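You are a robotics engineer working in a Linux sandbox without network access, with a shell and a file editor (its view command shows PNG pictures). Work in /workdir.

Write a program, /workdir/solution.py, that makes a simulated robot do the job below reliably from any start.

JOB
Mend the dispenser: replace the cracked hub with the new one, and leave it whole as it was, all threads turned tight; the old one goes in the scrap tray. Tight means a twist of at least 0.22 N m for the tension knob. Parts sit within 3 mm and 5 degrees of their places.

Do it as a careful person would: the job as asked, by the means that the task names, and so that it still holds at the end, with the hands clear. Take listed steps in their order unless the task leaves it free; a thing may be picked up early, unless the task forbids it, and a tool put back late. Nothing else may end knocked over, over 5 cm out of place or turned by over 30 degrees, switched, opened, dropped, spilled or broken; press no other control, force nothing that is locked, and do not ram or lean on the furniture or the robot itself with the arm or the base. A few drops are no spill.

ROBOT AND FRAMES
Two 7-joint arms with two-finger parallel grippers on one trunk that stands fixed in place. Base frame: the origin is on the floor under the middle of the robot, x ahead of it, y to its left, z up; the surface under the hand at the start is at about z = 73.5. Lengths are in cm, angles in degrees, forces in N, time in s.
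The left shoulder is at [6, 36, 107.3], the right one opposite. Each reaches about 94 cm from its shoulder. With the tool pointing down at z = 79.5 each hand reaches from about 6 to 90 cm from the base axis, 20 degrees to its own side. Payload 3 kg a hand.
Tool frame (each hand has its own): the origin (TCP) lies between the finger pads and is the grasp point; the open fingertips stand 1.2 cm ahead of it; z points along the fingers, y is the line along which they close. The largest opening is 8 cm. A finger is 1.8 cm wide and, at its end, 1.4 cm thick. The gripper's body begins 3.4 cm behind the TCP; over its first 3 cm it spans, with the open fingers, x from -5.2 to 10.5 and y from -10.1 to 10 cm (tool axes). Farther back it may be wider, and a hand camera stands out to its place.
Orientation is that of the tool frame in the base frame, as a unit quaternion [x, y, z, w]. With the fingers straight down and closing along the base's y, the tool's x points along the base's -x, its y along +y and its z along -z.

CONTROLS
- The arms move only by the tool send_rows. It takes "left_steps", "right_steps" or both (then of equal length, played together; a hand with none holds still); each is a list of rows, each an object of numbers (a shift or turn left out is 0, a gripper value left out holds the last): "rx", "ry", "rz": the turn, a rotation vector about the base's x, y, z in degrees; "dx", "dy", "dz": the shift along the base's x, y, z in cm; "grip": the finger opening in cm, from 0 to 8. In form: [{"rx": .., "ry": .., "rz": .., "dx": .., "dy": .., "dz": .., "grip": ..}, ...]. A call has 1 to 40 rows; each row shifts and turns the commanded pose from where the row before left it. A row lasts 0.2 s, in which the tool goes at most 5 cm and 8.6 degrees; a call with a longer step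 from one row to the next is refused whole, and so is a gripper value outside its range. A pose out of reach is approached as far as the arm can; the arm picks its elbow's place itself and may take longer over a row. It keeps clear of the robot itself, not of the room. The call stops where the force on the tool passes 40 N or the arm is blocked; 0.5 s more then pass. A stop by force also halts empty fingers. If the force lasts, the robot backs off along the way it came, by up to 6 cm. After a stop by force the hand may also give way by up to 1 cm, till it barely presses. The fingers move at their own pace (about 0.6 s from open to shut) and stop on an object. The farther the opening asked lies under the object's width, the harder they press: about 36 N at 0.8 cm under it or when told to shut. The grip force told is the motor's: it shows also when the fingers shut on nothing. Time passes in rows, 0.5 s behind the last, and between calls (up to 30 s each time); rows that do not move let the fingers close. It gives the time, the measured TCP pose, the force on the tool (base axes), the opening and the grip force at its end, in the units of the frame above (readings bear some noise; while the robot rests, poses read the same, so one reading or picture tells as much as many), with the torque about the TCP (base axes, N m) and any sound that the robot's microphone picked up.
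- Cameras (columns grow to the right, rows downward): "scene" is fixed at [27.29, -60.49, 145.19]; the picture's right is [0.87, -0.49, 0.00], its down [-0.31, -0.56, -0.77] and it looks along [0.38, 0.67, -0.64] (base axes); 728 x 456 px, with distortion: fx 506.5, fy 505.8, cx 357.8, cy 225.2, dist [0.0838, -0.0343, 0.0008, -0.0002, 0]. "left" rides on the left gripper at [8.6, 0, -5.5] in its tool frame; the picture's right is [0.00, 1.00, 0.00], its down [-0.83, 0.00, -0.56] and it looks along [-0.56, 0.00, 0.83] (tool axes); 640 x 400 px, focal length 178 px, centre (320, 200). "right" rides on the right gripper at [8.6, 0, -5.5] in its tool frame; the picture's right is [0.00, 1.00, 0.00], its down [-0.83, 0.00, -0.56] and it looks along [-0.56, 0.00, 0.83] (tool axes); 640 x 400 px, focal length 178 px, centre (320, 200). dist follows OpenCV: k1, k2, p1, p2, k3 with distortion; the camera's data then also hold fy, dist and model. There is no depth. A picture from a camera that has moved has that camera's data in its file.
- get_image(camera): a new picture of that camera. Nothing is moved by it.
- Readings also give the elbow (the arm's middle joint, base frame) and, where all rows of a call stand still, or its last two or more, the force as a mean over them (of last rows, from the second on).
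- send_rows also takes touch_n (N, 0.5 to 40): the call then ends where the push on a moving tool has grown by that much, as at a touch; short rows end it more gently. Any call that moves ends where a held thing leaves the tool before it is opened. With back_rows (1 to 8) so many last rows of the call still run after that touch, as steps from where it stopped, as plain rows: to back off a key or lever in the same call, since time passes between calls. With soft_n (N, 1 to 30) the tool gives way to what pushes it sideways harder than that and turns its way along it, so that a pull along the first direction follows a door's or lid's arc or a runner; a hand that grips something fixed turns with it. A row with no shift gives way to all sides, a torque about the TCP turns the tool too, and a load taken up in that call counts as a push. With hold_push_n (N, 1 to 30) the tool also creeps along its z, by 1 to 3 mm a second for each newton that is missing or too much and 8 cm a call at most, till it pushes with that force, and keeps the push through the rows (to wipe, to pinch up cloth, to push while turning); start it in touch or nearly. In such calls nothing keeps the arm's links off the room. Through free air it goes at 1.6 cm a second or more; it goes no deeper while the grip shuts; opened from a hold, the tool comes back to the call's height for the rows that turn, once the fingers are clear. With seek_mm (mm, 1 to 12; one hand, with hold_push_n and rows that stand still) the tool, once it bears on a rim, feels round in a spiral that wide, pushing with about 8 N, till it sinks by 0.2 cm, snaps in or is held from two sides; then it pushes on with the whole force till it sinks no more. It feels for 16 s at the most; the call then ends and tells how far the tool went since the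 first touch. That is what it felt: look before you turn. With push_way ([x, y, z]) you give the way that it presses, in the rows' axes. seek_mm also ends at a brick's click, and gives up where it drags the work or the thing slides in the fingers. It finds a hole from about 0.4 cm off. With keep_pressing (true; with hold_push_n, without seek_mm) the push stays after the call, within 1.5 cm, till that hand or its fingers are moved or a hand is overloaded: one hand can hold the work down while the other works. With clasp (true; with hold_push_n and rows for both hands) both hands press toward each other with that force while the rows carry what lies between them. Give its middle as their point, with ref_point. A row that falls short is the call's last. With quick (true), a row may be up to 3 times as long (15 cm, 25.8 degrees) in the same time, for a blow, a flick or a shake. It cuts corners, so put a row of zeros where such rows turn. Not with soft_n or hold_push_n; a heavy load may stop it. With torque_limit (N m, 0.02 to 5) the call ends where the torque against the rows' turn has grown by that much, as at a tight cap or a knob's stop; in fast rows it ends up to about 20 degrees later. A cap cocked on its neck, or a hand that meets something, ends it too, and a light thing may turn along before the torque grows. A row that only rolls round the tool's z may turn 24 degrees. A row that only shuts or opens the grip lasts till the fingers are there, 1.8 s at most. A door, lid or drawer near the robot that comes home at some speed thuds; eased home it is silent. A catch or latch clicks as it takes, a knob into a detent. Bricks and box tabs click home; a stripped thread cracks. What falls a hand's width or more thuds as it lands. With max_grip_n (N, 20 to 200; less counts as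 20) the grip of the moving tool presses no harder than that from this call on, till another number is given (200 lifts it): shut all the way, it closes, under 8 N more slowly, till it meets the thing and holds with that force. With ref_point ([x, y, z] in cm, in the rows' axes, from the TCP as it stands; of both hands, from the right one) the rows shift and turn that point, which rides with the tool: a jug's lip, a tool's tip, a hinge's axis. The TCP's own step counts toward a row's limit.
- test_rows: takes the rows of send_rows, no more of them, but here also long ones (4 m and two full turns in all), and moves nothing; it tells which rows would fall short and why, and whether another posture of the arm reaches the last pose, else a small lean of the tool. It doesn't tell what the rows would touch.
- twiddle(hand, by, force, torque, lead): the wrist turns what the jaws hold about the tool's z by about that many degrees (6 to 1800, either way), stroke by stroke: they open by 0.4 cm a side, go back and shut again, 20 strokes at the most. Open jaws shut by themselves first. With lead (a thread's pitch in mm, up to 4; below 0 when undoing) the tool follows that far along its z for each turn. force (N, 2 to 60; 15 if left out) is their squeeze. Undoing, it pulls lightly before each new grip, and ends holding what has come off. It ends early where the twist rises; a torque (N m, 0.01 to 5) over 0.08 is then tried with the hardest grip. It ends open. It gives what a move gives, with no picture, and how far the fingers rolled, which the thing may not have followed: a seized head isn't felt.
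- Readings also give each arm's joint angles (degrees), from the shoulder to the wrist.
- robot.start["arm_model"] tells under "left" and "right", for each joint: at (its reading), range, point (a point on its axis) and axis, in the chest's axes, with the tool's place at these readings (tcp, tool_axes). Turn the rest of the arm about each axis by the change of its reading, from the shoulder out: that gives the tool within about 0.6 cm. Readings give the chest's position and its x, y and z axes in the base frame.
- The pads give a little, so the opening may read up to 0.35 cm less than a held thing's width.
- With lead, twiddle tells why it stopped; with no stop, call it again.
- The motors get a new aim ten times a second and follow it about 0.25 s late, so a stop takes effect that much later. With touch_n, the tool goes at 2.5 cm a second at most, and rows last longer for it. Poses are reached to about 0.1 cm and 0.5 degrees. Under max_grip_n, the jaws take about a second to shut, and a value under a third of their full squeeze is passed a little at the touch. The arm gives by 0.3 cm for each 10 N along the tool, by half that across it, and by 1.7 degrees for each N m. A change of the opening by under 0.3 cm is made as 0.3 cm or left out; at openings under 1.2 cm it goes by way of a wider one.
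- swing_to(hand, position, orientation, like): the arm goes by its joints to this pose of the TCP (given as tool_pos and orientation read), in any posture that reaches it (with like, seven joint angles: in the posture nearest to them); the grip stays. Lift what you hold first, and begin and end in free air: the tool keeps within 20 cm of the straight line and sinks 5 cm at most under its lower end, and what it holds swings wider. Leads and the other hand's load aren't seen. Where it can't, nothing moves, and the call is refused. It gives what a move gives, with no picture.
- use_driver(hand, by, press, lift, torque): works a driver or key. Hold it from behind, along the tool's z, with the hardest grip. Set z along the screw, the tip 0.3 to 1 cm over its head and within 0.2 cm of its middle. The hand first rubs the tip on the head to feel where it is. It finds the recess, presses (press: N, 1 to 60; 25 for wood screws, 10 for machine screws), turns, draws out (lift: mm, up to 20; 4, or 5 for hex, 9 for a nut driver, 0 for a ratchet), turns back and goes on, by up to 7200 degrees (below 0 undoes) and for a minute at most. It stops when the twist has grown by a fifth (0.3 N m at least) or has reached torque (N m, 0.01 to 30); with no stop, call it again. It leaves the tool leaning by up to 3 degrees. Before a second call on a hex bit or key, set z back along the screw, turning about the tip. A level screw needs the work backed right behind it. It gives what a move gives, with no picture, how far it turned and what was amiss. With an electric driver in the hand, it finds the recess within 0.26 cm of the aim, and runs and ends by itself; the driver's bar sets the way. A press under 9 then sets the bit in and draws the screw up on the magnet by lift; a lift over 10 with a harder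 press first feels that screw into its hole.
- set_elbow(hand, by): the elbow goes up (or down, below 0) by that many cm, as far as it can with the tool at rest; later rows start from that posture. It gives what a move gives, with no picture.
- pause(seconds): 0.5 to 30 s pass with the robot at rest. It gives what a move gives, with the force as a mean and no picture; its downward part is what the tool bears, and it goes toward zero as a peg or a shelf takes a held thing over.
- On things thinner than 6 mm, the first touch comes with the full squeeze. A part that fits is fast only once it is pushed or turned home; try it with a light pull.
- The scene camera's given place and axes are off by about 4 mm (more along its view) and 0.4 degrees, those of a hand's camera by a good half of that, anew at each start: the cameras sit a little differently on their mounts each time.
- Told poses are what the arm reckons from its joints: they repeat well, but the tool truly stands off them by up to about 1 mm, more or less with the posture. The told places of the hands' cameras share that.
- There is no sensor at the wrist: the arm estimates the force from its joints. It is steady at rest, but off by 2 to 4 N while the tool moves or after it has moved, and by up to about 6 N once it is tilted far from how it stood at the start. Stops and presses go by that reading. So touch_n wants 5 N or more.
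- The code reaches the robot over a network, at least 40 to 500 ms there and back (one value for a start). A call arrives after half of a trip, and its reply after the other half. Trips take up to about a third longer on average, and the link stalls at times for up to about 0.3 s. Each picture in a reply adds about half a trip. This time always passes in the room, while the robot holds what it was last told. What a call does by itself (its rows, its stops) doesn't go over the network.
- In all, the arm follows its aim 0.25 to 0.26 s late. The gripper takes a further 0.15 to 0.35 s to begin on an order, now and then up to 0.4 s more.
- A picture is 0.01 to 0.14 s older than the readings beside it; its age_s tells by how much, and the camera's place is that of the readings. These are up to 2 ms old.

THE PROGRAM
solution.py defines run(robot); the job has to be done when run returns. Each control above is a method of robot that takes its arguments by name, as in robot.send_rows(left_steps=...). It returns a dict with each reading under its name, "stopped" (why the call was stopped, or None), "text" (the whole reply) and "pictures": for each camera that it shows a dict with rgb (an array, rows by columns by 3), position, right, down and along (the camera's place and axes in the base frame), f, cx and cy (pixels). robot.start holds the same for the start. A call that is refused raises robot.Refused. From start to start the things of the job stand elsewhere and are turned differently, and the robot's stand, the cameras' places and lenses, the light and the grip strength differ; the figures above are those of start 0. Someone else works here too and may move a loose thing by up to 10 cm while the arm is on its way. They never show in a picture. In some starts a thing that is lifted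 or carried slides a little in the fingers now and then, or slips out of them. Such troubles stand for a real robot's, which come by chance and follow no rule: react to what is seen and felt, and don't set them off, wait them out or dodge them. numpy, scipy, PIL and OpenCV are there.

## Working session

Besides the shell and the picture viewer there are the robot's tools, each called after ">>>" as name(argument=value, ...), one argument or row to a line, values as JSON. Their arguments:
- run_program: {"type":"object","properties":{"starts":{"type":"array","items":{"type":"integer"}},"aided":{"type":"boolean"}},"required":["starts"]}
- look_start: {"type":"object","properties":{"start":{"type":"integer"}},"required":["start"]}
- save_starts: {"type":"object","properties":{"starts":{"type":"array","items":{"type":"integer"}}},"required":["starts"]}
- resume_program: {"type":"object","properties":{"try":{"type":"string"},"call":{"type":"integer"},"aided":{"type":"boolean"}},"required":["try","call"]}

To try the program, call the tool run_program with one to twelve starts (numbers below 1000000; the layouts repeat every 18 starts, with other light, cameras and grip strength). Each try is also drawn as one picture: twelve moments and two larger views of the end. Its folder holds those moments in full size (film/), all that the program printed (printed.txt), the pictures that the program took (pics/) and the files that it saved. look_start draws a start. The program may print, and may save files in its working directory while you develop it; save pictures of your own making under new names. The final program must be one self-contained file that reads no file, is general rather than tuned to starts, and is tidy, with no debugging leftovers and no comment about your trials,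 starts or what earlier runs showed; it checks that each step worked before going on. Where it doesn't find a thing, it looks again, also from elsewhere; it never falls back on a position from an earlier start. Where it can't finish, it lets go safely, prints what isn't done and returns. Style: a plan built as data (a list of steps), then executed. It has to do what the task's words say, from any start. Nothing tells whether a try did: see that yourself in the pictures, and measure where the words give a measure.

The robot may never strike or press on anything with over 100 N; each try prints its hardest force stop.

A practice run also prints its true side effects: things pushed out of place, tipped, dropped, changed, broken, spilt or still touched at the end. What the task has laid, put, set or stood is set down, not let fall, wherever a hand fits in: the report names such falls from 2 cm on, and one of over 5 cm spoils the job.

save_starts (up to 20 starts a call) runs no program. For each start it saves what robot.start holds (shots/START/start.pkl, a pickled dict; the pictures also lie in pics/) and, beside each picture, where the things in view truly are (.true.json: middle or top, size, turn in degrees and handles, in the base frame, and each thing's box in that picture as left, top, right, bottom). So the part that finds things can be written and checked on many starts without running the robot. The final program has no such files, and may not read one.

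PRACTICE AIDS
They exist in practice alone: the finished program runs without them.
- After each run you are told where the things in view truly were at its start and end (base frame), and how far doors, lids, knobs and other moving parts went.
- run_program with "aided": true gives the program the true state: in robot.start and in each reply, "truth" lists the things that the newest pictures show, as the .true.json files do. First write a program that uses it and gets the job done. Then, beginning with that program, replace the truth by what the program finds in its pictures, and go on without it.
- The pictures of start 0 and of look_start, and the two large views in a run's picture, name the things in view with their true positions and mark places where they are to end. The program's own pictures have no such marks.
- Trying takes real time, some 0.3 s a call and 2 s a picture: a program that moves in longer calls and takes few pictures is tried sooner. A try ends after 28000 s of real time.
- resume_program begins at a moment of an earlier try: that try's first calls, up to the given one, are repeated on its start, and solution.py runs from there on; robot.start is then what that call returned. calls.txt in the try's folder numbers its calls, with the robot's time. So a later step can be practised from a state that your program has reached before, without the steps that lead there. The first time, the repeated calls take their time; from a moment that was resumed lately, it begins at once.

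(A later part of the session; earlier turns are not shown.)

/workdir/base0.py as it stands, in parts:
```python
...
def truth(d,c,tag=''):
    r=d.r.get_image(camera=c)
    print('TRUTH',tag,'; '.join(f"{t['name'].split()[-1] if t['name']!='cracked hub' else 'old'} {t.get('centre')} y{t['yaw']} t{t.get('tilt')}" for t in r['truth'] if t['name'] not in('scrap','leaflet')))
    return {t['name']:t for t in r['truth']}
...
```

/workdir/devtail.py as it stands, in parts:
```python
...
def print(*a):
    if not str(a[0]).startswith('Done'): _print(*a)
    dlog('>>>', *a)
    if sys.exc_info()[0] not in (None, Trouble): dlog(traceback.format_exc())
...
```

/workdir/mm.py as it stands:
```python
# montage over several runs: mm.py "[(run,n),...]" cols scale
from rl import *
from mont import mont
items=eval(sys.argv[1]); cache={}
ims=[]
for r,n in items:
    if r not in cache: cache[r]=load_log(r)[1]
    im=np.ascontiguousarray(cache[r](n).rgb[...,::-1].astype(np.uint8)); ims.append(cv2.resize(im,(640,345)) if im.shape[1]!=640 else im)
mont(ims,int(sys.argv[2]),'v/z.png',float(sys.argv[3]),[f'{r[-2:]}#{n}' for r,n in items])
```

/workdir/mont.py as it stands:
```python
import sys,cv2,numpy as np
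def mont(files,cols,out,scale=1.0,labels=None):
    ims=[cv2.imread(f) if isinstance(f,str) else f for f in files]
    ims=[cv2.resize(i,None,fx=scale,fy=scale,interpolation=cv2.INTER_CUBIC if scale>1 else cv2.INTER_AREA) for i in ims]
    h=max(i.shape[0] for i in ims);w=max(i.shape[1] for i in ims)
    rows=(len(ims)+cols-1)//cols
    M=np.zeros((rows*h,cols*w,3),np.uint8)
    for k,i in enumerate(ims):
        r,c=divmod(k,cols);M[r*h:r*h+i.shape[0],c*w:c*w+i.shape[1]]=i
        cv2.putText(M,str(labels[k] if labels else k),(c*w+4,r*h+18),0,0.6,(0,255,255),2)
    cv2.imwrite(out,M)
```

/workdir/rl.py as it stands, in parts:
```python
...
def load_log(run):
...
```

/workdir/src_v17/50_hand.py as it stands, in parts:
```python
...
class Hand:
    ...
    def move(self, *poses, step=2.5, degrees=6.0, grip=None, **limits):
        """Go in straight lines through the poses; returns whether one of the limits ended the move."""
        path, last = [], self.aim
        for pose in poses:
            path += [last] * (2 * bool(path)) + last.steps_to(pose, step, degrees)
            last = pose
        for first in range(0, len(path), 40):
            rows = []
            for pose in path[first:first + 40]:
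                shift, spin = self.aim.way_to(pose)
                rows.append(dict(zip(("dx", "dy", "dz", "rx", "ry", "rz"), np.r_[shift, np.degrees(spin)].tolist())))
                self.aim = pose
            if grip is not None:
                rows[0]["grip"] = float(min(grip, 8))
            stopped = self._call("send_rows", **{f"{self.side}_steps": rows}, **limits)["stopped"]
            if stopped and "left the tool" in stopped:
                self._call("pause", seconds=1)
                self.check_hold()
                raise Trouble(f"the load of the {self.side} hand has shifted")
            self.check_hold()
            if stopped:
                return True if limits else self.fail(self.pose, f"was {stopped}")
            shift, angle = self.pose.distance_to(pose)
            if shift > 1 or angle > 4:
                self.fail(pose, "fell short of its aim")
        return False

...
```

>>> run_program(
  starts=[22,29,30,32,33,34,35,36,37,38,39,40],
  aided=true,
)

```text
start 22: the program ran to its end; ended at 684 s after 231 calls; force stops 0; side effects: none; picture: runs/018_start22/film.png
truly, at the start (base frame, cm): dispenser foot middle [55.7, 17.2, 83.3], turned -76.0 degrees; hub middle [72.7, 7.3, 75.0], turned -128.0 degrees; green film roll middle [55.7, 17.2, 80.0], turned -76.0 degrees; black roll plug middle [55.7, 17.2, 83.3], turned -76.0 degrees; dispenser grip middle [55.7, 17.2, 88.5], turned -76.0 degrees; tension knob middle [55.7, 17.2, 93.6], turned -76.0 degrees; cracked hub middle [55.7, 17.2, 76.7], turned -76.0 degrees; scrap top [58.8, -5.5, 73.9], turned 167.0 degrees; scrap tray middle [58.8, -5.5, 75.2], turned 167.0 degrees
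truly, at the end (base frame, cm): dispenser foot middle [55.2, 16.9, 83.3], turned -91.0 degrees; hub middle [55.2, 17.0, 76.7], turned -146.0 degrees; green film roll middle [55.3, 17.0, 80.0], turned -87.0 degrees; black roll plug middle [55.2, 17.0, 83.3], turned -43.0 degrees; dispenser grip middle [55.2, 16.9, 88.5], turned 20.0 degrees; tension knob middle [55.2, 16.9, 93.6], turned 143.0 degrees; cracked hub middle [58.2, -5.9, 75.4], turned -73.0 degrees; scrap top [58.8, -5.5, 73.9], turned 167.0 degrees
While trying to fit the new hub: the new hub is not where it was.
The new hub has been moved.
While trying to fit the new hub: things are no longer where the move was planned for.

start 29: the program ran to its end; ended at 989 s after 375 calls; force stops 0; side effects: none; picture: runs/018_start29/film.png
truly, at the start (base frame, cm): dispenser foot middle [69.2, 10.0, 83.3], turned -72.0 degrees; hub middle [79.7, -6.4, 75.0], turned -38.0 degrees; green film roll middle [69.2, 10.0, 80.0], turned -72.0 degrees; black roll plug middle [69.2, 10.0, 83.3], turned -72.0 degrees; dispenser grip middle [69.2, 10.0, 88.5], turned -72.0 degrees; tension knob middle [69.2, 10.0, 93.6], turned -72.0 degrees; cracked hub middle [69.2, 10.0, 76.7], turned -72.0 degrees; scrap top [66.0, -16.0, 73.9], turned -90.0 degrees; scrap tray middle [66.0, -16.0, 75.2], turned -90.0 degrees
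truly, at the end (base frame, cm): dispenser foot middle [69.2, 10.0, 83.3], turned -72.0 degrees; hub middle [69.2, 10.0, 76.7], turned 120.0 degrees; green film roll middle [69.3, 10.0, 80.0], turned -94.0 degrees; black roll plug middle [69.3, 9.9, 83.3], turned -53.0 degrees; dispenser grip middle [69.2, 10.0, 88.5], turned -128.0 degrees; tension knob middle [69.2, 10.0, 93.6], turned -16.0 degrees; cracked hub middle [66.1, -16.2, 75.4], turned -73.0 degrees; scrap top [66.0, -15.8, 73.9], turned -90.0 degrees
While trying to fit the new hub: the new hub has slipped out of the jaws.
While trying to fit the new hub: the new hub has slipped out of the jaws.
While trying to fit the new hub: the new hub has slipped out of the jaws.
The new hub has been moved.
While trying to fit the new hub: things are no longer where the move was planned for.
While trying to fit the new hub: the jaws shut to 2.3 cm instead of 3.5 cm on the new hub.
While trying to fit the new hub: the jaws shut to 5.9 cm instead of 3.5 cm on the new hub.
While trying to fit the grip: the grip has slipped out of the jaws.

start 30: the program ran to its end; ended at 656 s after 220 calls; force stops 0; side effects: none; picture: runs/018_start30/film.png
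truly, at the start (base frame, cm): dispenser foot middle [64.2, 8.3, 83.3], turned -99.0 degrees; hub middle [85.5, 19.0, 75.0], turned 138.0 degrees; green film roll middle [64.2, 8.3, 80.0], turned -99.0 degrees; black roll plug middle [64.2, 8.3, 83.3], turned -99.0 degrees; dispenser grip middle [64.2, 8.3, 88.5], turned -99.0 degrees; tension knob middle [64.2, 8.3, 93.6], turned -99.0 degrees; cracked hub middle [64.2, 8.3, 76.7], turned -99.0 degrees; scrap top [66.0, -16.0, 73.9], turned -90.0 degrees; scrap tray middle [66.0, -16.0, 75.2], turned -90.0 degrees
truly, at the end (base frame, cm): dispenser foot middle [64.2, 8.3, 83.3], turned -103.0 degrees; hub middle [64.2, 8.3, 76.7], turned 103.0 degrees; green film roll middle [64.2, 8.2, 80.0], turned -83.0 degrees; black roll plug middle [64.2, 8.2, 83.3], turned -41.0 degrees; dispenser grip middle [64.2, 8.3, 88.5], turned -4.0 degrees; tension knob middle [64.2, 8.3, 93.6], turned -43.0 degrees; cracked hub middle [66.1, -15.7, 75.4], turned -132.0 degrees; scrap top [66.0, -16.0, 73.9], turned -90.0 degrees

start 32: the program ran to its end; ended at 716 s after 220 calls; force stops 0; side effects: none; picture: runs/018_start32/film.png
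truly, at the start (base frame, cm): dispenser foot middle [72.4, 30.4, 83.3], turned -51.0 degrees; hub middle [69.0, 12.0, 75.0], turned 29.0 degrees; green film roll middle [72.4, 30.4, 80.0], turned -51.0 degrees; black roll plug middle [72.4, 30.4, 83.3], turned -51.0 degrees; dispenser grip middle [72.4, 30.4, 88.5], turned -51.0 degrees; tension knob middle [72.4, 30.4, 93.6], turned -51.0 degrees; cracked hub middle [72.4, 30.4, 76.7], turned -51.0 degrees; scrap top [71.0, -6.0, 73.9], turned -90.0 degrees; scrap tray middle [71.0, -6.0, 75.2], turned -90.0 degrees
truly, at the end (base frame, cm): dispenser foot middle [72.4, 30.3, 83.3], turned -52.0 degrees; hub middle [72.5, 30.4, 76.7], turned -2.0 degrees; green film roll middle [72.5, 30.3, 80.0], turned 45.0 degrees; black roll plug middle [72.5, 30.3, 83.3], turned 85.0 degrees; dispenser grip middle [72.4, 30.4, 88.5], turned 57.0 degrees; tension knob middle [72.4, 30.3, 93.6], turned 10.0 degrees; cracked hub middle [71.0, -6.3, 75.4], turned -52.0 degrees; scrap top [71.0, -6.0, 73.9], turned -90.0 degrees

start 33: the program ran to its end; ended at 670 s after 219 calls; force stops 0; side effects: none; picture: runs/018_start33/film.png
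truly, at the start (base frame, cm): dispenser foot middle [70.4, 19.1, 83.3], turned -84.0 degrees; hub middle [74.3, 6.0, 75.0], turned 96.0 degrees; green film roll middle [70.4, 19.1, 80.0], turned -84.0 degrees; black roll plug middle [70.4, 19.1, 83.3], turned -84.0 degrees; dispenser grip middle [70.4, 19.1, 88.5], turned -84.0 degrees; tension knob middle [70.4, 19.1, 93.6], turned -84.0 degrees; cracked hub middle [70.4, 19.1, 76.7], turned -84.0 degrees; scrap top [71.0, -16.0, 73.9], turned -90.0 degrees; scrap tray middle [71.0, -16.0, 75.2], turned -90.0 degrees
truly, at the end (base frame, cm): dispenser foot middle [70.4, 19.1, 83.3], turned -87.0 degrees; hub middle [70.4, 19.1, 76.7], turned 123.0 degrees; green film roll middle [70.5, 19.0, 80.0], turned -80.0 degrees; black roll plug middle [70.4, 19.0, 83.3], turned -48.0 degrees; dispenser grip middle [70.4, 19.1, 88.5], turned 17.0 degrees; tension knob middle [70.4, 19.1, 93.6], turned -34.0 degrees; cracked hub middle [70.8, -16.3, 75.4], turned -87.0 degrees; scrap top [71.0, -16.0, 73.9], turned -90.0 degrees

start 34: the program ran to its end; ended at 727 s after 239 calls; force stops 0; side effects: none; picture: runs/018_start34/film.png
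truly, at the start (base frame, cm): dispenser foot middle [66.6, 25.8, 83.3], turned -71.0 degrees; hub middle [73.1, 5.8, 75.0], turned -6.0 degrees; green film roll middle [66.6, 25.8, 80.0], turned -71.0 degrees; black roll plug middle [66.6, 25.8, 83.3], turned -71.0 degrees; dispenser grip middle [66.6, 25.8, 88.5], turned -71.0 degrees; tension knob middle [66.6, 25.8, 93.6], turned -71.0 degrees; cracked hub middle [66.6, 25.8, 76.7], turned -71.0 degrees; scrap top [61.0, -6.0, 73.9], turned -90.0 degrees; scrap tray middle [61.0, -6.0, 75.2], turned -90.0 degrees
truly, at the end (base frame, cm): dispenser foot middle [66.5, 25.8, 83.3], turned -76.0 degrees; hub middle [66.4, 25.8, 76.7], turned -26.0 degrees; green film roll middle [66.4, 25.9, 80.0], turned -22.0 degrees; black roll plug middle [66.5, 25.9, 83.3], turned 19.0 degrees; dispenser grip middle [66.5, 25.8, 88.5], turned 30.0 degrees; tension knob middle [66.5, 25.8, 93.6], turned 170.0 degrees; cracked hub middle [60.9, -6.4, 75.4], turned -73.0 degrees; scrap top [61.0, -6.0, 73.9], turned -90.0 degrees

start 35: the program ran to its end; ended at 654 s after 220 calls; force stops 0; side effects: none; picture: runs/018_start35/film.png
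truly, at the start (base frame, cm): dispenser foot middle [58.5, 6.0, 83.3], turned -84.0 degrees; hub middle [71.4, 2.4, 75.0], turned 49.0 degrees; green film roll middle [58.5, 6.0, 80.0], turned -84.0 degrees; black roll plug middle [58.5, 6.0, 83.3], turned -84.0 degrees; dispenser grip middle [58.5, 6.0, 88.5], turned -84.0 degrees; tension knob middle [58.5, 6.0, 93.6], turned -84.0 degrees; cracked hub middle [58.5, 6.0, 76.7], turned -84.0 degrees; scrap top [65.3, -16.6, 73.9], turned 21.0 degrees; scrap tray middle [65.3, -16.6, 75.2], turned 21.0 degrees; leaflet middle [90.2, 7.3, 86.8], turned -94.0 degrees
truly, at the end (base frame, cm): dispenser foot middle [58.5, 6.0, 83.3], turned -85.0 degrees; hub middle [58.5, 6.0, 76.7], turned 34.0 degrees; green film roll middle [58.5, 6.0, 80.0], turned -109.0 degrees; black roll plug middle [58.5, 5.9, 83.3], turned -74.0 degrees; dispenser grip middle [58.5, 6.0, 88.5], turned -3.0 degrees; tension knob middle [58.5, 6.0, 93.6], turned -33.0 degrees; cracked hub middle [65.3, -16.8, 75.4], turned -85.0 degrees; scrap top [65.3, -16.6, 73.9], turned 21.0 degrees

start 36: the program ran to its end; ended at 710 s after 219 calls; force stops 0; side effects: none; picture: runs/018_start36/film.png
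truly, at the start (base frame, cm): dispenser foot middle [68.9, 11.0, 83.3], turned -103.0 degrees; hub middle [59.4, -11.6, 75.0], turned 144.0 degrees; green film roll middle [68.9, 11.0, 80.0], turned -103.0 degrees; black roll plug middle [68.9, 11.0, 83.3], turned -103.0 degrees; dispenser grip middle [68.9, 11.0, 88.5], turned -103.0 degrees; tension knob middle [68.9, 11.0, 93.6], turned -103.0 degrees; cracked hub middle [68.9, 11.0, 76.7], turned -103.0 degrees; scrap top [61.0, -26.0, 73.9], turned -90.0 degrees; scrap tray middle [61.0, -26.0, 75.2], turned -90.0 degrees
truly, at the end (base frame, cm): dispenser foot middle [68.9, 11.0, 83.3], turned -104.0 degrees; hub middle [68.9, 11.0, 76.7], turned 128.0 degrees; green film roll middle [69.0, 11.0, 80.0], turned -99.0 degrees; black roll plug middle [68.9, 11.0, 83.3], turned -62.0 degrees; dispenser grip middle [68.9, 11.0, 88.5], turned -7.0 degrees; tension knob middle [68.9, 11.0, 93.6], turned -45.0 degrees; cracked hub middle [61.0, -25.8, 75.4], turned -101.0 degrees; scrap top [61.0, -26.0, 73.9], turned -90.0 degrees

start 37: the program ran to its end; ended at 720 s after 255 calls; force stops 0; side effects: none; picture: runs/018_start37/film.png
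truly, at the start (base frame, cm): dispenser foot middle [67.1, 19.6, 83.3], turned -117.0 degrees; hub middle [74.8, 3.6, 75.0], turned -174.0 degrees; green film roll middle [67.1, 19.6, 80.0], turned -117.0 degrees; black roll plug middle [67.1, 19.6, 83.3], turned -117.0 degrees; dispenser grip middle [67.1, 19.6, 88.5], turned -117.0 degrees; tension knob middle [67.1, 19.6, 93.6], turned -117.0 degrees; cracked hub middle [67.1, 19.6, 76.7], turned -117.0 degrees; scrap top [74.8, -11.3, 73.9], turned 5.0 degrees; scrap tray middle [74.8, -11.3, 75.2], turned 5.0 degrees
truly, at the end (base frame, cm): dispenser foot middle [67.1, 19.6, 83.3], turned -119.0 degrees; hub middle [67.1, 19.6, 76.7], turned -157.0 degrees; green film roll middle [67.1, 19.5, 80.0], turned -114.0 degrees; black roll plug middle [67.1, 19.6, 83.3], turned -83.0 degrees; dispenser grip middle [67.1, 19.6, 88.5], turned -74.0 degrees; tension knob middle [67.1, 19.6, 93.6], turned -56.0 degrees; cracked hub middle [74.8, -12.2, 75.4], turned -143.0 degrees; scrap top [74.8, -11.3, 73.9], turned 5.0 degrees
While trying to fit the new hub: the new hub has slipped out of the jaws.

start 38: the program ran to its end; ended at 732 s after 240 calls; force stops 0; side effects: none; picture: runs/018_start38/film.png
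truly, at the start (base frame, cm): dispenser foot middle [63.7, 6.6, 83.3], turned -17.0 degrees; hub middle [78.3, -8.4, 75.0], turned 43.0 degrees; green film roll middle [63.7, 6.6, 80.0], turned -17.0 degrees; black roll plug middle [63.7, 6.6, 83.3], turned -17.0 degrees; dispenser grip middle [63.7, 6.6, 88.5], turned -17.0 degrees; tension knob middle [63.7, 6.6, 93.6], turned -17.0 degrees; cracked hub middle [63.7, 6.6, 76.7], turned -17.0 degrees; scrap top [61.0, -21.0, 73.9], turned -90.0 degrees; scrap tray middle [61.0, -21.0, 75.2], turned -90.0 degrees
truly, at the end (base frame, cm): dispenser foot middle [63.7, 6.7, 83.3], turned -23.0 degrees; hub middle [63.7, 6.7, 76.7], turned 7.0 degrees; green film roll middle [63.7, 6.6, 80.0], turned -33.0 degrees; black roll plug middle [63.7, 6.6, 83.3], turned 10.0 degrees; dispenser grip middle [63.7, 6.7, 88.5], turned 66.0 degrees; tension knob middle [63.7, 6.7, 93.6], turned 36.0 degrees; cracked hub middle [61.7, -21.2, 75.4], turned -9.0 degrees; scrap top [61.0, -21.0, 73.9], turned -90.0 degrees

start 39: the program ran to its end; ended at 581 s after 259 calls; force stops 0; side effects: none; picture: runs/018_start39/film.png
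truly, at the start (base frame, cm): dispenser foot middle [73.9, 25.3, 83.3], turned -88.0 degrees; hub middle [61.1, 11.5, 75.0], turned 118.0 degrees; green film roll middle [73.9, 25.3, 80.0], turned -88.0 degrees; black roll plug middle [73.9, 25.3, 83.3], turned -88.0 degrees; dispenser grip middle [73.9, 25.3, 88.5], turned -88.0 degrees; tension knob middle [73.9, 25.3, 93.6], turned -88.0 degrees; cracked hub middle [73.9, 25.3, 76.7], turned -88.0 degrees; scrap top [71.0, -16.0, 73.9], turned -90.0 degrees
truly, at the end (base frame, cm): dispenser foot middle [73.9, 25.3, 83.3], turned -88.0 degrees; hub middle [73.9, 25.3, 76.7], turned 118.0 degrees; green film roll middle [50.0, 11.1, 77.3], turned -32.0 degrees; black roll plug middle [72.0, 41.8, 75.0], turned -97.0 degrees; dispenser grip middle [52.9, 47.0, 77.2], turned 18.0 degrees; tension knob middle [52.9, 29.1, 74.8], turned 97.0 degrees; cracked hub middle [70.1, -16.1, 75.4], turned -120.0 degrees; scrap top [71.0, -16.0, 73.9], turned -90.0 degrees
While trying to fit the roll: the roll has slipped out of the jaws.
While trying to fit the roll: the roll has slid in the jaws.
While trying to fit the roll: the roll has slipped out of the jaws.
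While trying to fit the roll: the roll did not stay where it was put.
While trying to fit the roll: the roll is not where it was.
While trying to fit the roll: the roll is not where it was.
While trying to fit the roll: the roll is not where it was.
While trying to fit the roll: the roll is not where it was.
While trying to fit the roll: the roll is not where it was.
While trying to fit the roll: the roll is not where it was.
While trying to fit the roll: the roll is not where it was.
Not done: fit the roll; fit the plug; fit the grip; screw the knob on tight.

start 40: the program ran to its end; ended at 720 s after 221 calls; force stops 0; side effects: none; picture: runs/018_start40/film.png
truly, at the start (base frame, cm): dispenser foot middle [55.7, 17.2, 83.3], turned -76.0 degrees; hub middle [72.7, 7.3, 75.0], turned -127.0 degrees; green film roll middle [55.7, 17.2, 80.0], turned -76.0 degrees; black roll plug middle [55.7, 17.2, 83.3], turned -76.0 degrees; dispenser grip middle [55.7, 17.2, 88.5], turned -76.0 degrees; tension knob middle [55.7, 17.2, 93.6], turned -76.0 degrees; cracked hub middle [55.7, 17.2, 76.7], turned -76.0 degrees; scrap top [58.8, -5.5, 73.9], turned 167.0 degrees; scrap tray middle [58.8, -5.5, 75.2], turned 167.0 degrees
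truly, at the end (base frame, cm): dispenser foot middle [55.6, 17.1, 83.3], turned -70.0 degrees; hub middle [55.7, 17.1, 76.7], turned -166.0 degrees; green film roll middle [55.6, 17.1, 80.0], turned -78.0 degrees; black roll plug middle [55.6, 17.1, 83.3], turned -35.0 degrees; dispenser grip middle [55.6, 17.1, 88.5], turned 16.0 degrees; tension knob middle [55.6, 17.1, 93.6], turned -22.0 degrees; cracked hub middle [59.1, -5.4, 75.4], turned -105.0 degrees; scrap top [58.8, -5.5, 73.9], turned 167.0 degrees
```

```bash
cd /workdir; n=$(grep -n "Done: fit the new hub" runs/018_start39/dev.txt | cut -d: -f1); tail -n +$n runs/018_start39/dev.txt | grep -v "grip'\|foot \[" | cut -c1-175 | sed 's/Mz\S* //; s/send_rows //' | head -90
```

```text
>>> Done: fit the new hub.
   choose [0.5s] roll->rod left cost 0.17 az -45 angle 78
#129 t400 l 14 {} -> [69.61, 21.0, 106.57] F[0.4, -1.9, -0.9] w5.42 
#130 t405 swing_to l 0 {} -> [78.65, 57.54, 106.48] F[0.5, -3.4, -0.2] w5.42 
   confirm [0.0s] #132 True m[1.   1.25] plug [83.06 53.16 80.6 ] tilt 0.0 err [ 0.06  0.06 -0.  ] ttilt 0
#133 t408 l 11 {} -> [78.59, 57.54, 81.2] F[1.9, -2.5, -1.7] w8.0 
   confirm [0.0s] #134 True m[1. 2.] plug [83.02 53.17 80.6 ] tilt 0.0 err [ 0.02  0.07 -0.  ] ttilt 0
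#135 t411 l 10 {'touch_n': 9} -> [81.73, 54.45, 80.25] F[0.0, -1.5, -1.1] w8.0 
#136 t413 l 7 {'touch_n': 7} -> [82.8, 53.39, 79.93] F[0.4, -0.8, -2.0] w8.0 
#137 t415 l 1 {} -> [82.79, 53.41, 79.97] F[0.0, 0.2, -2.3] w5.34 
#138 t417 l 5 {} -> [82.8, 53.39, 85.01] F[0.2, -2.9, -2.4] w1.17 stopped in row 5 (left hand): the held thing left the tool; the commanded pose is now the m
#139 t418 pause l 0 {'seconds': 1} -> [82.8, 53.39, 85.01] F[-0.4, -2.2, -2.7] w0.0 
>>> While trying to fit the roll: the roll has slipped out of the jaws.
#140 t420 l 1 {} -> [82.8, 53.39, 85.01] F[-0.3, -2.2, -2.7] w8.0 
#141 t424 l 14 {} -> [78.64, 57.54, 106.51] F[0.3, -0.5, 0.4] w8.0 
   shows [0.0s] #144 plug False m[0.02 0.82]
   shows [0.0s] #144 roll False m[-0.02  1.04]
   search [1.6s] #144 True table plug:lost roll [87.31 58.   76.2 ] tilt 90.0 err [ 0.11  0.1  -0.  ] ttilt 90
   choose [3.9s] roll->table left cost 0.23 az 49 angle 108
#145 t435 swing_to l 0 {} -> [84.41, 54.7, 106.42] F[-3.3, -1.6, 0.2] w8.0 
   confirm [0.0s] #147 True m[0.95 1.04] roll [87.29 57.92 76.2 ] tilt 90.0 err [ 0.09  0.02 -0.  ] ttilt 90
#148 t438 l 10 {} -> [84.43, 54.52, 82.22] F[-0.2, 0.5, -1.0] w8.0 
   confirm [0.0s] #149 True m[0.98 2.  ] roll [87.25 57.84 76.2 ] tilt 90.0 err [ 0.05 -0.06  0.  ] ttilt 90
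#150 t441 l 10 {'touch_n': 9} -> [85.14, 55.59, 77.87] F[-2.6, -3.0, -1.2] w8.0 
#151 t443 l 7 {'touch_n': 7} -> [85.55, 55.9, 76.4] F[-0.9, -0.7, -1.0] w8.0 
#152 t445 l 1 {} -> [85.56, 55.94, 76.4] F[-0.1, -0.6, -1.1] w5.34 
#153 t447 l 5 {} -> [85.6, 55.95, 81.51] F[-2.0, 2.2, -4.6] w5.34 
   measure_load [0.0s] #154 False in hand [-1.16 -0.01 -0.28] axis [108.1  -0.2] roll [87.3  57.87 81.38] tilt 90.1 err [ 0.   -0.03  0.08] ttilt 90
   plan_put [1.0s] roll->table cost 4.32 az 139 spot [56.  11.  76.2] tilt 90
#155 t457 l 40 {} -> [57.84, 9.16, 97.94] F[-1.1, 1.6, -1.8] w5.34 
#156 t460 l 10 {} -> [57.88, 9.27, 81.32] F[-1.3, -0.5, -2.7] w5.34 
   measure_load [0.0s] #158 True in hand [-1.58  0.04 -0.09] axis [104.   -0.2] roll [56.21 10.76 81.18] tilt 86.1 err [ 0.31 -0.24 -0.12] ttilt 86
>>> While trying to fit the roll: the roll has slid in the jaws.
   measure_load [0.0s] #159 False in hand [-1.59  0.03 -0.09] axis [ 1.04e+02 -1.00e-01] roll [56.22 10.75 81.2 ] tilt 86.0 err [ 0.32 -0.25 -0.1 ] ttilt 86
   plan_put [0.3s] roll->rod none
   plan_put [0.9s] roll->table cost 3.21 az 138 spot [56.  11.  76.2] tilt 90
#160 t464 l 7 {} -> [57.64, 9.43, 81.6] F[-2.4, 1.4, -1.9] w5.34 
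   measure_load [0.0s] #162 False in hand [-1.58  0.03 -0.11] axis [ 1.041e+02 -1.000e-01] roll [55.99 10.92 81.27] tilt 90.0 err [ 0.29 -0.28 -0.03] ttilt 90
#163 t467 l 9 {'touch_n': 7} -> [57.62, 9.51, 77.1] F[-1.7, -3.1, -2.2] w5.34 
#164 t469 l 22 {'touch_n': 6} -> [57.67, 9.52, 76.44] F[-2.3, 0.2, -1.7] w5.34 stopped in row 8 (left hand): TOUCH the row's line, as far along as the tool g
   lower [0.0s] -0.04
#165 t470 l 1 {} -> [57.68, 9.52, 76.44] F[-2.4, 0.1, -1.4] w7.33 
#166 t472 l 6 {} -> [58.69, 8.63, 82.27] F[-2.5, 1.3, -0.1] w7.33 
   confirm [0.0s] #167 True m[0.95 2.  ] roll [56.02 11.5  76.2 ] tilt 90.0 err [ 0.02 -0.1   0.  ] ttilt 90
   choose [3.7s] roll->table left cost 0.10 az 139 angle 72
#168 t479 l 13 {} -> [58.78, 8.6, 106.52] F[-2.9, -0.2, -1.8] w7.33 
#169 t482 swing_to l 0 {} -> [53.84, 13.45, 106.54] F[1.7, -0.5, -2.7] w7.33 
   confirm [0.0s] #171 True m[0.99 1.25] roll [56.7  10.95 76.2 ] tilt 90.0 err [ 0.7  -0.65  0.  ] ttilt 90
#172 t485 l 10 {} -> [54.49, 12.84, 82.15] F[-1.6, 0.3, -3.4] w8.0 
   confirm [0.0s] #173 True m[0.58 2.  ] roll [56.02 11.57 76.2 ] tilt 90.0 err [ 0.02 -0.03  0.  ] ttilt 90
#174 t487 l 9 {'touch_n': 9} -> [54.9, 12.58, 77.86] F[-1.8, 0.5, -3.1] w8.0 
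#175 t489 l 7 {'touch_n': 7} -> [55.21, 12.27, 76.34] F[0.6, -1.7, -2.4] w8.0 
#176 t491 l 1 {} -> [55.21, 12.27, 76.35] F[0.6, -1.7, -2.5] w5.26 
#177 t493 l 5 {} -> [55.2, 12.3, 81.31] F[-0.2, -0.7, -2.9] w4.25 stopped in row 5 (left hand): the held thing left the tool; the commanded pose is now the m
#178 t494 pause l 0 {'seconds': 1} -> [55.21, 12.31, 81.29] F[-0.9, 0.1, -3.0] w0.0 
>>> While trying to fit the roll: the roll has slipped out of the jaws.
#179 t496 l 1 {} -> [55.21, 12.31, 81.29] F[-0.8, 0.2, -3.0] w8.0 
#180 t499 l 13 {} -> [53.78, 13.59, 106.54] F[-0.7, -1.2, -4.0] w8.0 
   shows [0.0s] #183 roll False m[-0.04  2.91]
   shows [0.0s] #183 roll False m[-0.04  2.91]
   search [1.4s] #183 True table plug:lost roll [54.88 10.84 76.2 ] tilt 90.0 err [ 0.08 -0.16  0.  ] ttilt 90
   choose [4.9s] roll->table left cost 0.10 az 135 angle 72
#184 t507 swing_to l 0 {} -> [52.86, 12.94, 106.55] F[-0.6, 1.5, -2.1] w8.0 
   confirm [0.0s] #186 True m[0.99 1.25] roll [55.46 10.31 76.2 ] tilt 90.0 err [ 0.66 -0.69  0.  ] ttilt 90
#187 t510 l 10 {} -> [53.3, 12.39, 82.14] F[-1.8, -0.2, -3.0] w8.0 
   confirm [0.0s] #188 True m[0.59 2.  ] roll [54.8  10.98 76.2 ] tilt 90.0 err [ 0.   -0.02  0.  ] ttilt 90
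#189 t513 l 9 {'touch_n': 9} -> [53.71, 12.09, 77.77] F[-1.3, 1.0, -1.6] w8.0 
#190 t514 l 6 {'touch_n': 7} -> [54.01, 11.71, 76.44] F[-2.1, 0.6, -1.7] w8.0 
#191 t516 l 1 {} -> [54.01, 11.73, 76.47] F[-1.6, -1.0, -1.5] w5.19 
#192 t518 l 5 {} -> [54.08, 11.7, 81.48] F[1.4, 0.0, -1.6] w5.19 
   measure_load [0.0s] #193 False in hand [-4.46 -0.02  1.75] axis [71.5  0.2] roll [54.79 10.99 81.2 ] tilt 89.8 err [-0.01 -0.01  0.1 ] ttilt 90
   plan_put [1.0s] roll->table cost 0.16 az 105 spot [50.  11.  77.3] tilt 0
#194 t524 l 22 {} -> [50.05, 10.71, 83.26] F[-3.0, -2.2, -2.1] w5.19 
   measure_load [0.0s] #196 False in hand [-4.44 -0.03  1.74] axis [71.5  0.3] roll [49.96 10.93 82.28] tilt 0.3 err [-0.04 -0.07  0.08] ttilt 0
#197 t527 l 9 {'touch_n': 7} -> [50.05, 10.85, 78.99] F[-4.0, -2.9, -0.2] w5.19 
#198 t529 l 22 {'touch_n': 6} -> [50.07, 10.81, 78.32] F[-1.9, -4.3, 0.6] w5.19 stopped in row 8 (left hand): TOUCH the row's line, as far along as the tool 
   lower [0.0s] 0.06
#199 t530 l 1 {} -> [50.07, 10.8, 78.32] F[-1.9, -4.2, 1.5] w7.22 
#200 t532 l 6 {} -> [51.52, 5.32, 80.2] F[-1.6, 0.3, 0.1] w7.22 
   confirm [0.0s] #201 False m[0.33 2.  ] roll [50.   11.04 77.3 ] tilt 0.0 err [-0.   -0.06  0.  ] ttilt 0
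>>> While trying to fit the roll: the roll did not stay where it was put.
#202 t534 l 1 {} -> [51.52, 5.33, 80.21] F[-1.6, 0.2, 0.2] w8.0 
#203 t538 l 14 {} -> [51.53, 5.33, 106.43] F[-2.4, -1.9, -1.1] w8.0 
   shows [0.0s] #206 roll False m[-0.02  2.56]
   shows [0.0s] #206 roll False m[-0.02  2.56]
   search [1.2s] #206 False lost plug:lost roll
#207 t542 swing_to l 0 {} -> [57.98, 19.99, 108.46] F[-1.7, 1.0, -3.8] w8.0 
   shows [0.0s] #209 roll False m[-0.01  2.34]
   shows [0.0s] #209 roll False m[-0.01  2.34]
   search [0.8s] #209 False lost plug:lost roll
```

```bash
cd /workdir; cat > lg.sh <<'EOF'
#!/bin/bash
# lg.sh run from-pattern count [skip]
f=runs/$1/dev.txt; n=$(grep -n -- "$2" $f | head -1 | cut -d: -f1)
tail -n +$n $f | grep -v "swing_to\|foot \[\|   shows" | sed 's/Mz\S* //; s/send_rows //; s/ the row.s line.*//; s/; the commanded.*//; s/\[0\.[0-9]s\] //; s/ \+/ /g; s/^#\([0-9]*\) t[0-9]* /\1 /; s/ {} -> / /; s/touch_n/t/' | cut -c1-150 | tail -n +${4:-1} | head -$3
EOF
chmod +x lg.sh; ./lg.sh 018_start29 "Done: put the cracked" 300 | grep -v "^[0-9]* [lr] [0-9]* \(\[\|{'t'\).*w[78]\.[0-9]* *$" | head -90
```

```text
>>> Done: put the cracked hub in the scrap tray.
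 choose [5.4s] new hub->table left cost 1.07 az 165 angle -34
104 l 14 [66.01, -12.4, 106.45] F[0.5, -0.2, 1.0] w5.58 
 confirm #107 True m[1. 0.78] new hub [79.66 -6.53 75. ] tilt 0.0 err [-0.04 -0.13 -0. ] ttilt 0
 confirm #109 True m[1. 2.] new hub [79.74 -6.52 75. ] tilt 0.0 err [ 0.04 -0.12 -0. ] ttilt 0
112 l 1 [79.62, -6.42, 76.14] F[0.9, -2.1, 1.8] w3.58 
113 l 5 [79.62, -6.42, 81.1] F[2.4, -0.3, -0.4] w0.13 stopped in row 5 (left hand): the held thing left the tool
114 pause l 0 {'seconds': 1} -> [79.62, -6.42, 81.1] F[1.6, -1.1, 1.4] w0.0 
>>> While trying to fit the new hub: the new hub has slipped out of the jaws.
 search #119 True table plug:roll new hub [79.63 -8.35 75. ] tilt 0.0 err [-0.07 -0.05 -0. ] ttilt 0
 choose [3.0s] new hub->table left cost 0.91 az 165 angle -34
 confirm #122 True m[1. 0.78] new hub [79.6 -8.29 75. ] tilt 0.0 err [-0.1 0.01 -0. ] ttilt 0
 confirm #124 True m[1. 2.] new hub [79.64 -8.35 75. ] tilt 0.0 err [-0.06 -0.05 -0. ] ttilt 0
127 l 1 [79.61, -8.3, 76.16] F[1.6, -0.2, 0.3] w3.55 
128 l 5 [79.62, -8.28, 81.2] F[2.0, 1.3, 1.2] w3.55 
 measure_load #129 False in hand [ 1.45 -0. 2.15] axis [-34.1 0. ] new hub [79.61 -8.33 80.09] tilt 0.1 err [-0.09 -0.03 0.09] ttilt 0
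 plan_put [1.2s] new hub->table cost 0.85 az 165 spot [83. 38. 75.] tilt 0
130 l 40 [83.0, 38.04, 92.26] F[3.2, -0.4, 1.8] w3.5 
131 l 6 [82.95, 38.07, 81.16] F[0.7, 1.1, 2.7] w3.5 
 measure_load #133 False in hand [ 1.43 -0. 2.17] axis [-34.1 -0.1] new hub [83. 38.02 80.02] tilt 0.2 err [ 0. -0.08 0.02] ttilt 0
134 l 9 {'t': 7} -> [82.92, 38.03, 76.8] F[2.1, 0.0, 1.7] w3.5 
135 l 22 {'t': 6} -> [82.98, 38.05, 76.17] F[2.1, 2.2, 2.3] w3.5 stopped in row 8 (left hand): TOUCH
 lower 0.08
136 l 1 [82.98, 38.04, 76.16] F[2.3, 2.1, 1.9] w5.5 
137 l 5 [79.69, 38.9, 81.05] F[2.5, -0.5, 0.2] w5.5 
 confirm #138 True m[1. 2.] new hub [83.07 37.95 75. ] tilt 0.0 err [ 0.07 -0.15 0. ] ttilt 0
 choose new hub->rod left cost 0.15 az -60 angle 67
139 l 14 [79.7, 38.98, 106.54] F[1.7, 1.3, -0.6] w5.5 
 confirm #142 True m[1. 1.08] new hub [83.09 37.97 75. ] tilt 0.0 err [ 0.09 -0.13 0. ] ttilt 0
 confirm #144 True m[1. 2.] new hub [83. 38.01 75. ] tilt 0.0 err [ 0. -0.09 0. ] ttilt 0
147 l 1 [82.82, 38.37, 76.71] F[-0.2, 0.6, 0.4] w3.55 
148 l 5 [82.81, 38.36, 80.34] F[1.4, 2.2, 0.2] w2.58 stopped in row 4 (left hand): the held thing left the tool
149 pause l 0 {'seconds': 1} -> [82.81, 38.37, 80.33] F[2.1, 1.5, -0.7] w0.0 
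>>> While trying to fit the new hub: the new hub has slipped out of the jaws.
 search #154 True table plug:roll new hub [83.13 37.83 75. ] tilt 0.0 err [ 0.03 -0.07 -0. ] ttilt 0
 choose new hub->rod left cost 0.15 az -60 angle 67
 confirm #157 True m[1. 1.08] new hub [83.12 37.79 75. ] tilt 0.0 err [ 0.02 -0.11 -0. ] ttilt 0
 confirm #159 True m[1. 2.] new hub [83.09 37.82 75. ] tilt 0.0 err [-0.01 -0.08 0. ] ttilt 0
162 l 1 [82.87, 38.22, 76.76] F[0.3, -0.6, -1.2] w3.55 
163 l 5 [82.87, 38.19, 81.73] F[1.1, 0.1, 0.3] w3.55 
 measure_load #164 False in hand [-2.86 0. 1.61] axis [67. -0.1] new hub [83.05 37.79 79.96] tilt 0.0 err [-0.05 -0.01 -0.04] ttilt 0
 plan_put new hub->rod cost 0.06 az -90 spot [69.2 10. 76.7] tilt 0
165 l 19 [69.23, 23.97, 88.53] F[1.9, 1.2, 1.3] w3.55 
 measure_load #167 False in hand [-2.87 0. 1.61] axis [66.9 -0.1] new hub [69.21 24.15 86.71] tilt 19.0 err [ 0.01 0.05 -0.09] ttilt 19
168 l 14 [69.21, 10.35, 98.35] F[-0.9, 2.6, -0.3] w0.0 heard: thud / stopped in row 14 (left hand): the held thing left the tool
169 pause l 0 {'seconds': 1} -> [69.21, 10.36, 98.35] F[-0.9, 2.6, -0.2] w0.0 
>>> While trying to fit the new hub: the new hub has slipped out of the jaws.
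 search [1.6s] #174 True table plug:roll new hub [80.94 63.68 75. ] tilt 0.0 err [ 2.14 3.48 -0.5 ] ttilt 125
 choose new hub->rod left cost 0.16 az -30 angle 67
 confirm #177 True m[0.75 1.75] new hub [79.65 60.32 75. ] tilt 0.0 err [ 0.85 0.12 -0.5 ] ttilt 125
>>> The new hub has been moved.
>>> While trying to fit the new hub: things are no longer where the move was planned for.
 choose new hub->rod left cost 0.15 az -45 angle 67
 confirm #181 True m[0.95 1.08] new hub [79.61 60.29 75. ] tilt 0.0 err [ 0.81 0.09 -0.5 ] ttilt 125
 confirm #183 True m[0.85 2. ] new hub [79.88 59.88 75. ] tilt 0.0 err [ 1.08 -0.32 -0.5 ] ttilt 125
186 l 1 [79.77, 60.17, 77.22] F[2.3, -0.9, 10.9] w2.34 
>>> While trying to fit the new hub: the jaws shut to 2.3 cm instead of 3.5 cm on the new hub.
 search #191 True table plug:roll new hub [79.63 61.26 75.81] tilt 121.0 err [0.83 0.36 0.31] ttilt 125
 choose [8.9s] new hub->table left cost 0.20 az 41 angle 139
 confirm #194 True m[0.96 1.1 ] new hub [79.82 61.37 75.81] tilt 121.0 err [1.02 0.47 0.31] ttilt 125
 confirm #196 True m[0.56 2. ] new hub [80.02 61.5 75.81] tilt 121.0 err [1.22 0.6 0.31] ttilt 125
199 l 1 [80.29, 61.7, 75.84] F[-1.1, -1.5, 4.0] w5.9 
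>>> While trying to fit the new hub: the jaws shut to 5.9 cm instead of 3.5 cm on the new hub.
 search #204 True table plug:roll new hub [79.07 61.55 75.81] tilt 121.0 err [0.17 0.55 0.31] ttilt 125
 choose [5.7s] new hub->table left cost 0.21 az 164 angle 87
 confirm #207 True m[0.97 1.75] new hub [78.72 60.97 75.81] tilt 121.0 err [-0.18 -0.03 0.31] ttilt 125
 confirm #209 True m[0.99 2. ] new hub [78.29 60.68 75.81] tilt 121.0 err [-0.61 -0.32 0.31] ttilt 125
212 l 1 [77.89, 60.5, 75.86] F[0.1, -2.2, 1.7] w3.57 
213 l 5 [77.83, 60.49, 80.78] F[1.4, 0.1, -0.3] w3.57 
 measure_load #214 True in hand [-2.32 -0. 0.76] axis [93. -0.] new hub [78.9 60.92 80.52] tilt 126.8 err [ 0.1 -0.08 0.02] ttilt 126
 plan_put [1.1s] new hub->table cost 0.76 az -67 spot [77. 53. 76.2] tilt 26
215 l 28 [76.76, 53.43, 82.34] F[0.7, -0.2, -0.2] w3.57 
 measure_load #217 False in hand [-2.31 -0. 0.76] axis [92.8 -0.1] new hub [76.94 52.99 81.26] tilt 25.4 err [-0.06 -0.01 -0.04] ttilt 24
218 l 9 {'t': 7} -> [76.8, 53.44, 77.89] F[0.8, 0.5, 0.3] w3.57 
219 l 22 {'t': 6} -> [76.86, 53.44, 77.01] F[-0.2, 1.3, -0.5] w3.57 stopped in row 10 (left hand): TOUCH
 lower -0.23
220 l 1 [76.86, 53.45, 77.02] F[-0.3, 1.2, -0.1] w5.57 
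221 l 6 [74.68, 58.51, 79.42] F[-0.8, -1.5, 0.4] w5.57 
 confirm #222 True m[1. 2.] new hub [77.39 52.56 75. ] tilt 0.0 err [-0.01 -0.04 0. ] ttilt 0
 choose new hub->rod left cost 0.14 az -45 angle 67
223 l 14 [74.72, 58.53, 106.4] F[1.0, 0.7, -1.6] w5.57 
 confirm #226 True m[1. 1.08] new hub [77.4 52.53 75. ] tilt 0.0 err [-0. -0.07 0. ] ttilt 0
 confirm #228 True m[1. 2.] new hub [77.37 52.56 75. ] tilt 0.0 err [-0.03 -0.04 0. ] ttilt 0
231 l 1 [76.99, 52.85, 76.67] F[1.7, 0.2, 1.6] w3.49 
232 l 5 [77.01, 52.85, 81.65] F[1.3, 0.9, -0.2] w3.49 
 measure_load #233 False in hand [-2.76 0.01 1.58] axis [67. -0.3] new hub [77.28 52.55 79.97] tilt 0.1 err [-0.02 -0.05 -0.03] ttilt 0
 plan_put new hub->rod cost 0.09 az -90 spot [69.2 10. 76.7] tilt 0
234 l 24 [69.06, 24.09, 88.44] F[1.6, 0.2, 0.7] w3.49 
 measure_load #236 False in hand [-2.77 0.01 1.59] axis [67. -0.3] new hub [69.04 24.23 86.74] tilt 18.9 err [-0.06 0.03 -0.06] ttilt 19
237 l 14 [69.21, 10.37, 98.31] F[-0.8, 0.2, -0.4] w3.49 
```

```bash
cd /workdir; python mm.py "[('018_start39',201),('018_start39',204),('018_start39',205),('018_start39',208)]" 2 1.0
```

```text
(no output)
```

View /workdir/v/z.png

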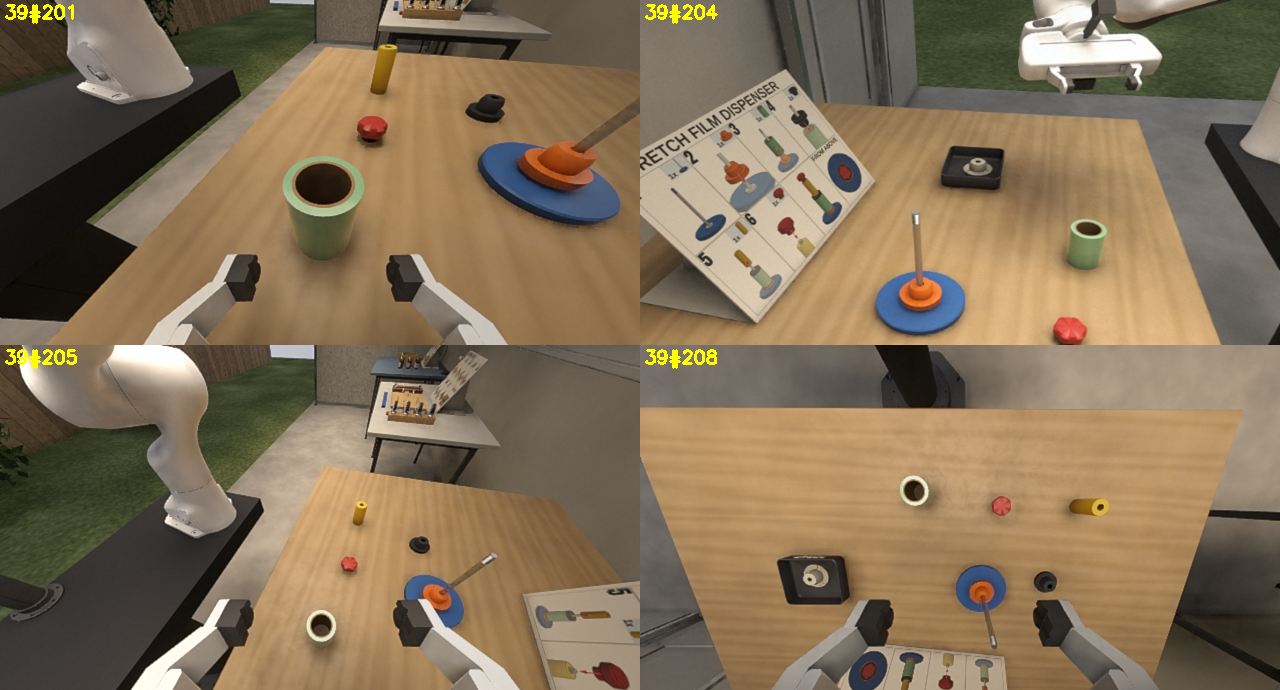

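```bash
cd /workdir; python - <<'EOF'
from rl import *
out,view=load_log('018_start39')
v=view(205)
for k in ('green film roll','black roll plug'): print(v.truth[k])
out,view=load_log('018_start29')
print(view(196).truth['hub'])
EOF
sed -n 60,125p src/10_geom.py; cat src/20_arm.py | sed -n 1,112p | grep -n "def \|^class\|^[A-Z]"
```

```text
{'name': 'green film roll', 'centre': [50.0, 11.1, 77.3], 'size': [5.4, 5.4, 7.6], 'yaw': -32.0, 'tilt': 0, 'foot_top_z': [73.5, 81.1]}
{'name': 'black roll plug', 'centre': [72.0, 41.8, 75.0], 'size': [5.6, 5.3, 3.0], 'yaw': -97.0, 'tilt': 180, 'foot_top_z': [73.5, 76.5]}
{'name': 'hub', 'centre': [78.8, 60.9, 75.5], 'size': [6.0, 5.7, 3.0], 'yaw': 136.0, 'tilt': 125, 'foot_top_z': [71.3, 79.7]}
    return np.column_stack([x, np.cross(z, x), z])


class Pose:
    """A position with its axes as columns, or a stack of them."""

    def __init__(self, position, axes):
        self.position, self.axes = np.asarray(position, float), np.asarray(axes, float)

    @staticmethod
    def stack(poses):
        return Pose([p.position for p in poses], [p.axes for p in poses])

    def __getitem__(self, index):
        return Pose(self.position[index], self.axes[index])

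    @property
    def azimuth(self):
        return bearing(np.cross(UP, self.axes[:, 1]))

    def shifted(self, shift):
        return Pose(self.position + shift, self.axes)

    def backed(self, by):
        return self.shifted(-by * self.axes[..., 2])

    def raised_to(self, z):
        return self.shifted(np.maximum(z - self.position[..., 2], 0)[..., None] * UP)

    def outer(self, local):
        """A pose given in this frame, in the base frame."""
        return Pose(self.position + self.axes @ local.position, self.axes @ local.axes)

    def inner(self, pose):
        """A pose given in the base frame, in this frame."""
        return Pose((pose.position - self.position) @ self.axes, self.axes.T @ pose.axes)

    def place(self, spheres):
        """Spheres (x, y, z, radius) given in this frame, in the base frame."""
        centres = spheres[:, :3] @ np.swapaxes(self.axes, -1, -2) + self.position[..., None, :]
        return np.concatenate([centres, np.broadcast_to(spheres[:, 3:], centres.shape[:-1] + (1,))], -1)

    def way_to(self, other):
        """The shift and the rotation vector that lead to another pose."""
        return other.position - self.position, Rotation.from_matrix(other.axes @ np.swapaxes(self.axes, -1, -2)).as_rotvec()

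    def distance_to(self, other):
        """How far another pose is, in cm and in degrees."""
        shift, spin = (np.linalg.norm(v, axis=-1) for v in self.way_to(other))
        return shift, np.degrees(spin)

    def towards(self, other, share):
        shift, spin = self.way_to(other)
        return Pose(self.position + shift * share, turn(spin * share) @ self.axes)

    def steps_to(self, other, step, degrees):
        """Evenly spaced poses up to another one."""
        shift, angle = self.distance_to(other)
        count = int(np.ceil(max(shift.max() / step, angle.max() / degrees, 1)))
        return [self.towards(other, k / count) for k in range(1, count + 1)]


3:def hand_spheres(opening):
18:def finger_spheres(opening):
25:class Arm:
28:    def __init__(self, model, chest, chest_axes):
40:    def _cover(self):
53:    def chain(self, q):
64:    def pose(self, q):
68:    def body(self, q):
74:    def bulk(self, body, poses):
79:    def column(self):
83:    def slack(self, q):
87:    def solve(self, q, poses, rounds=3, relax=0.0):
```

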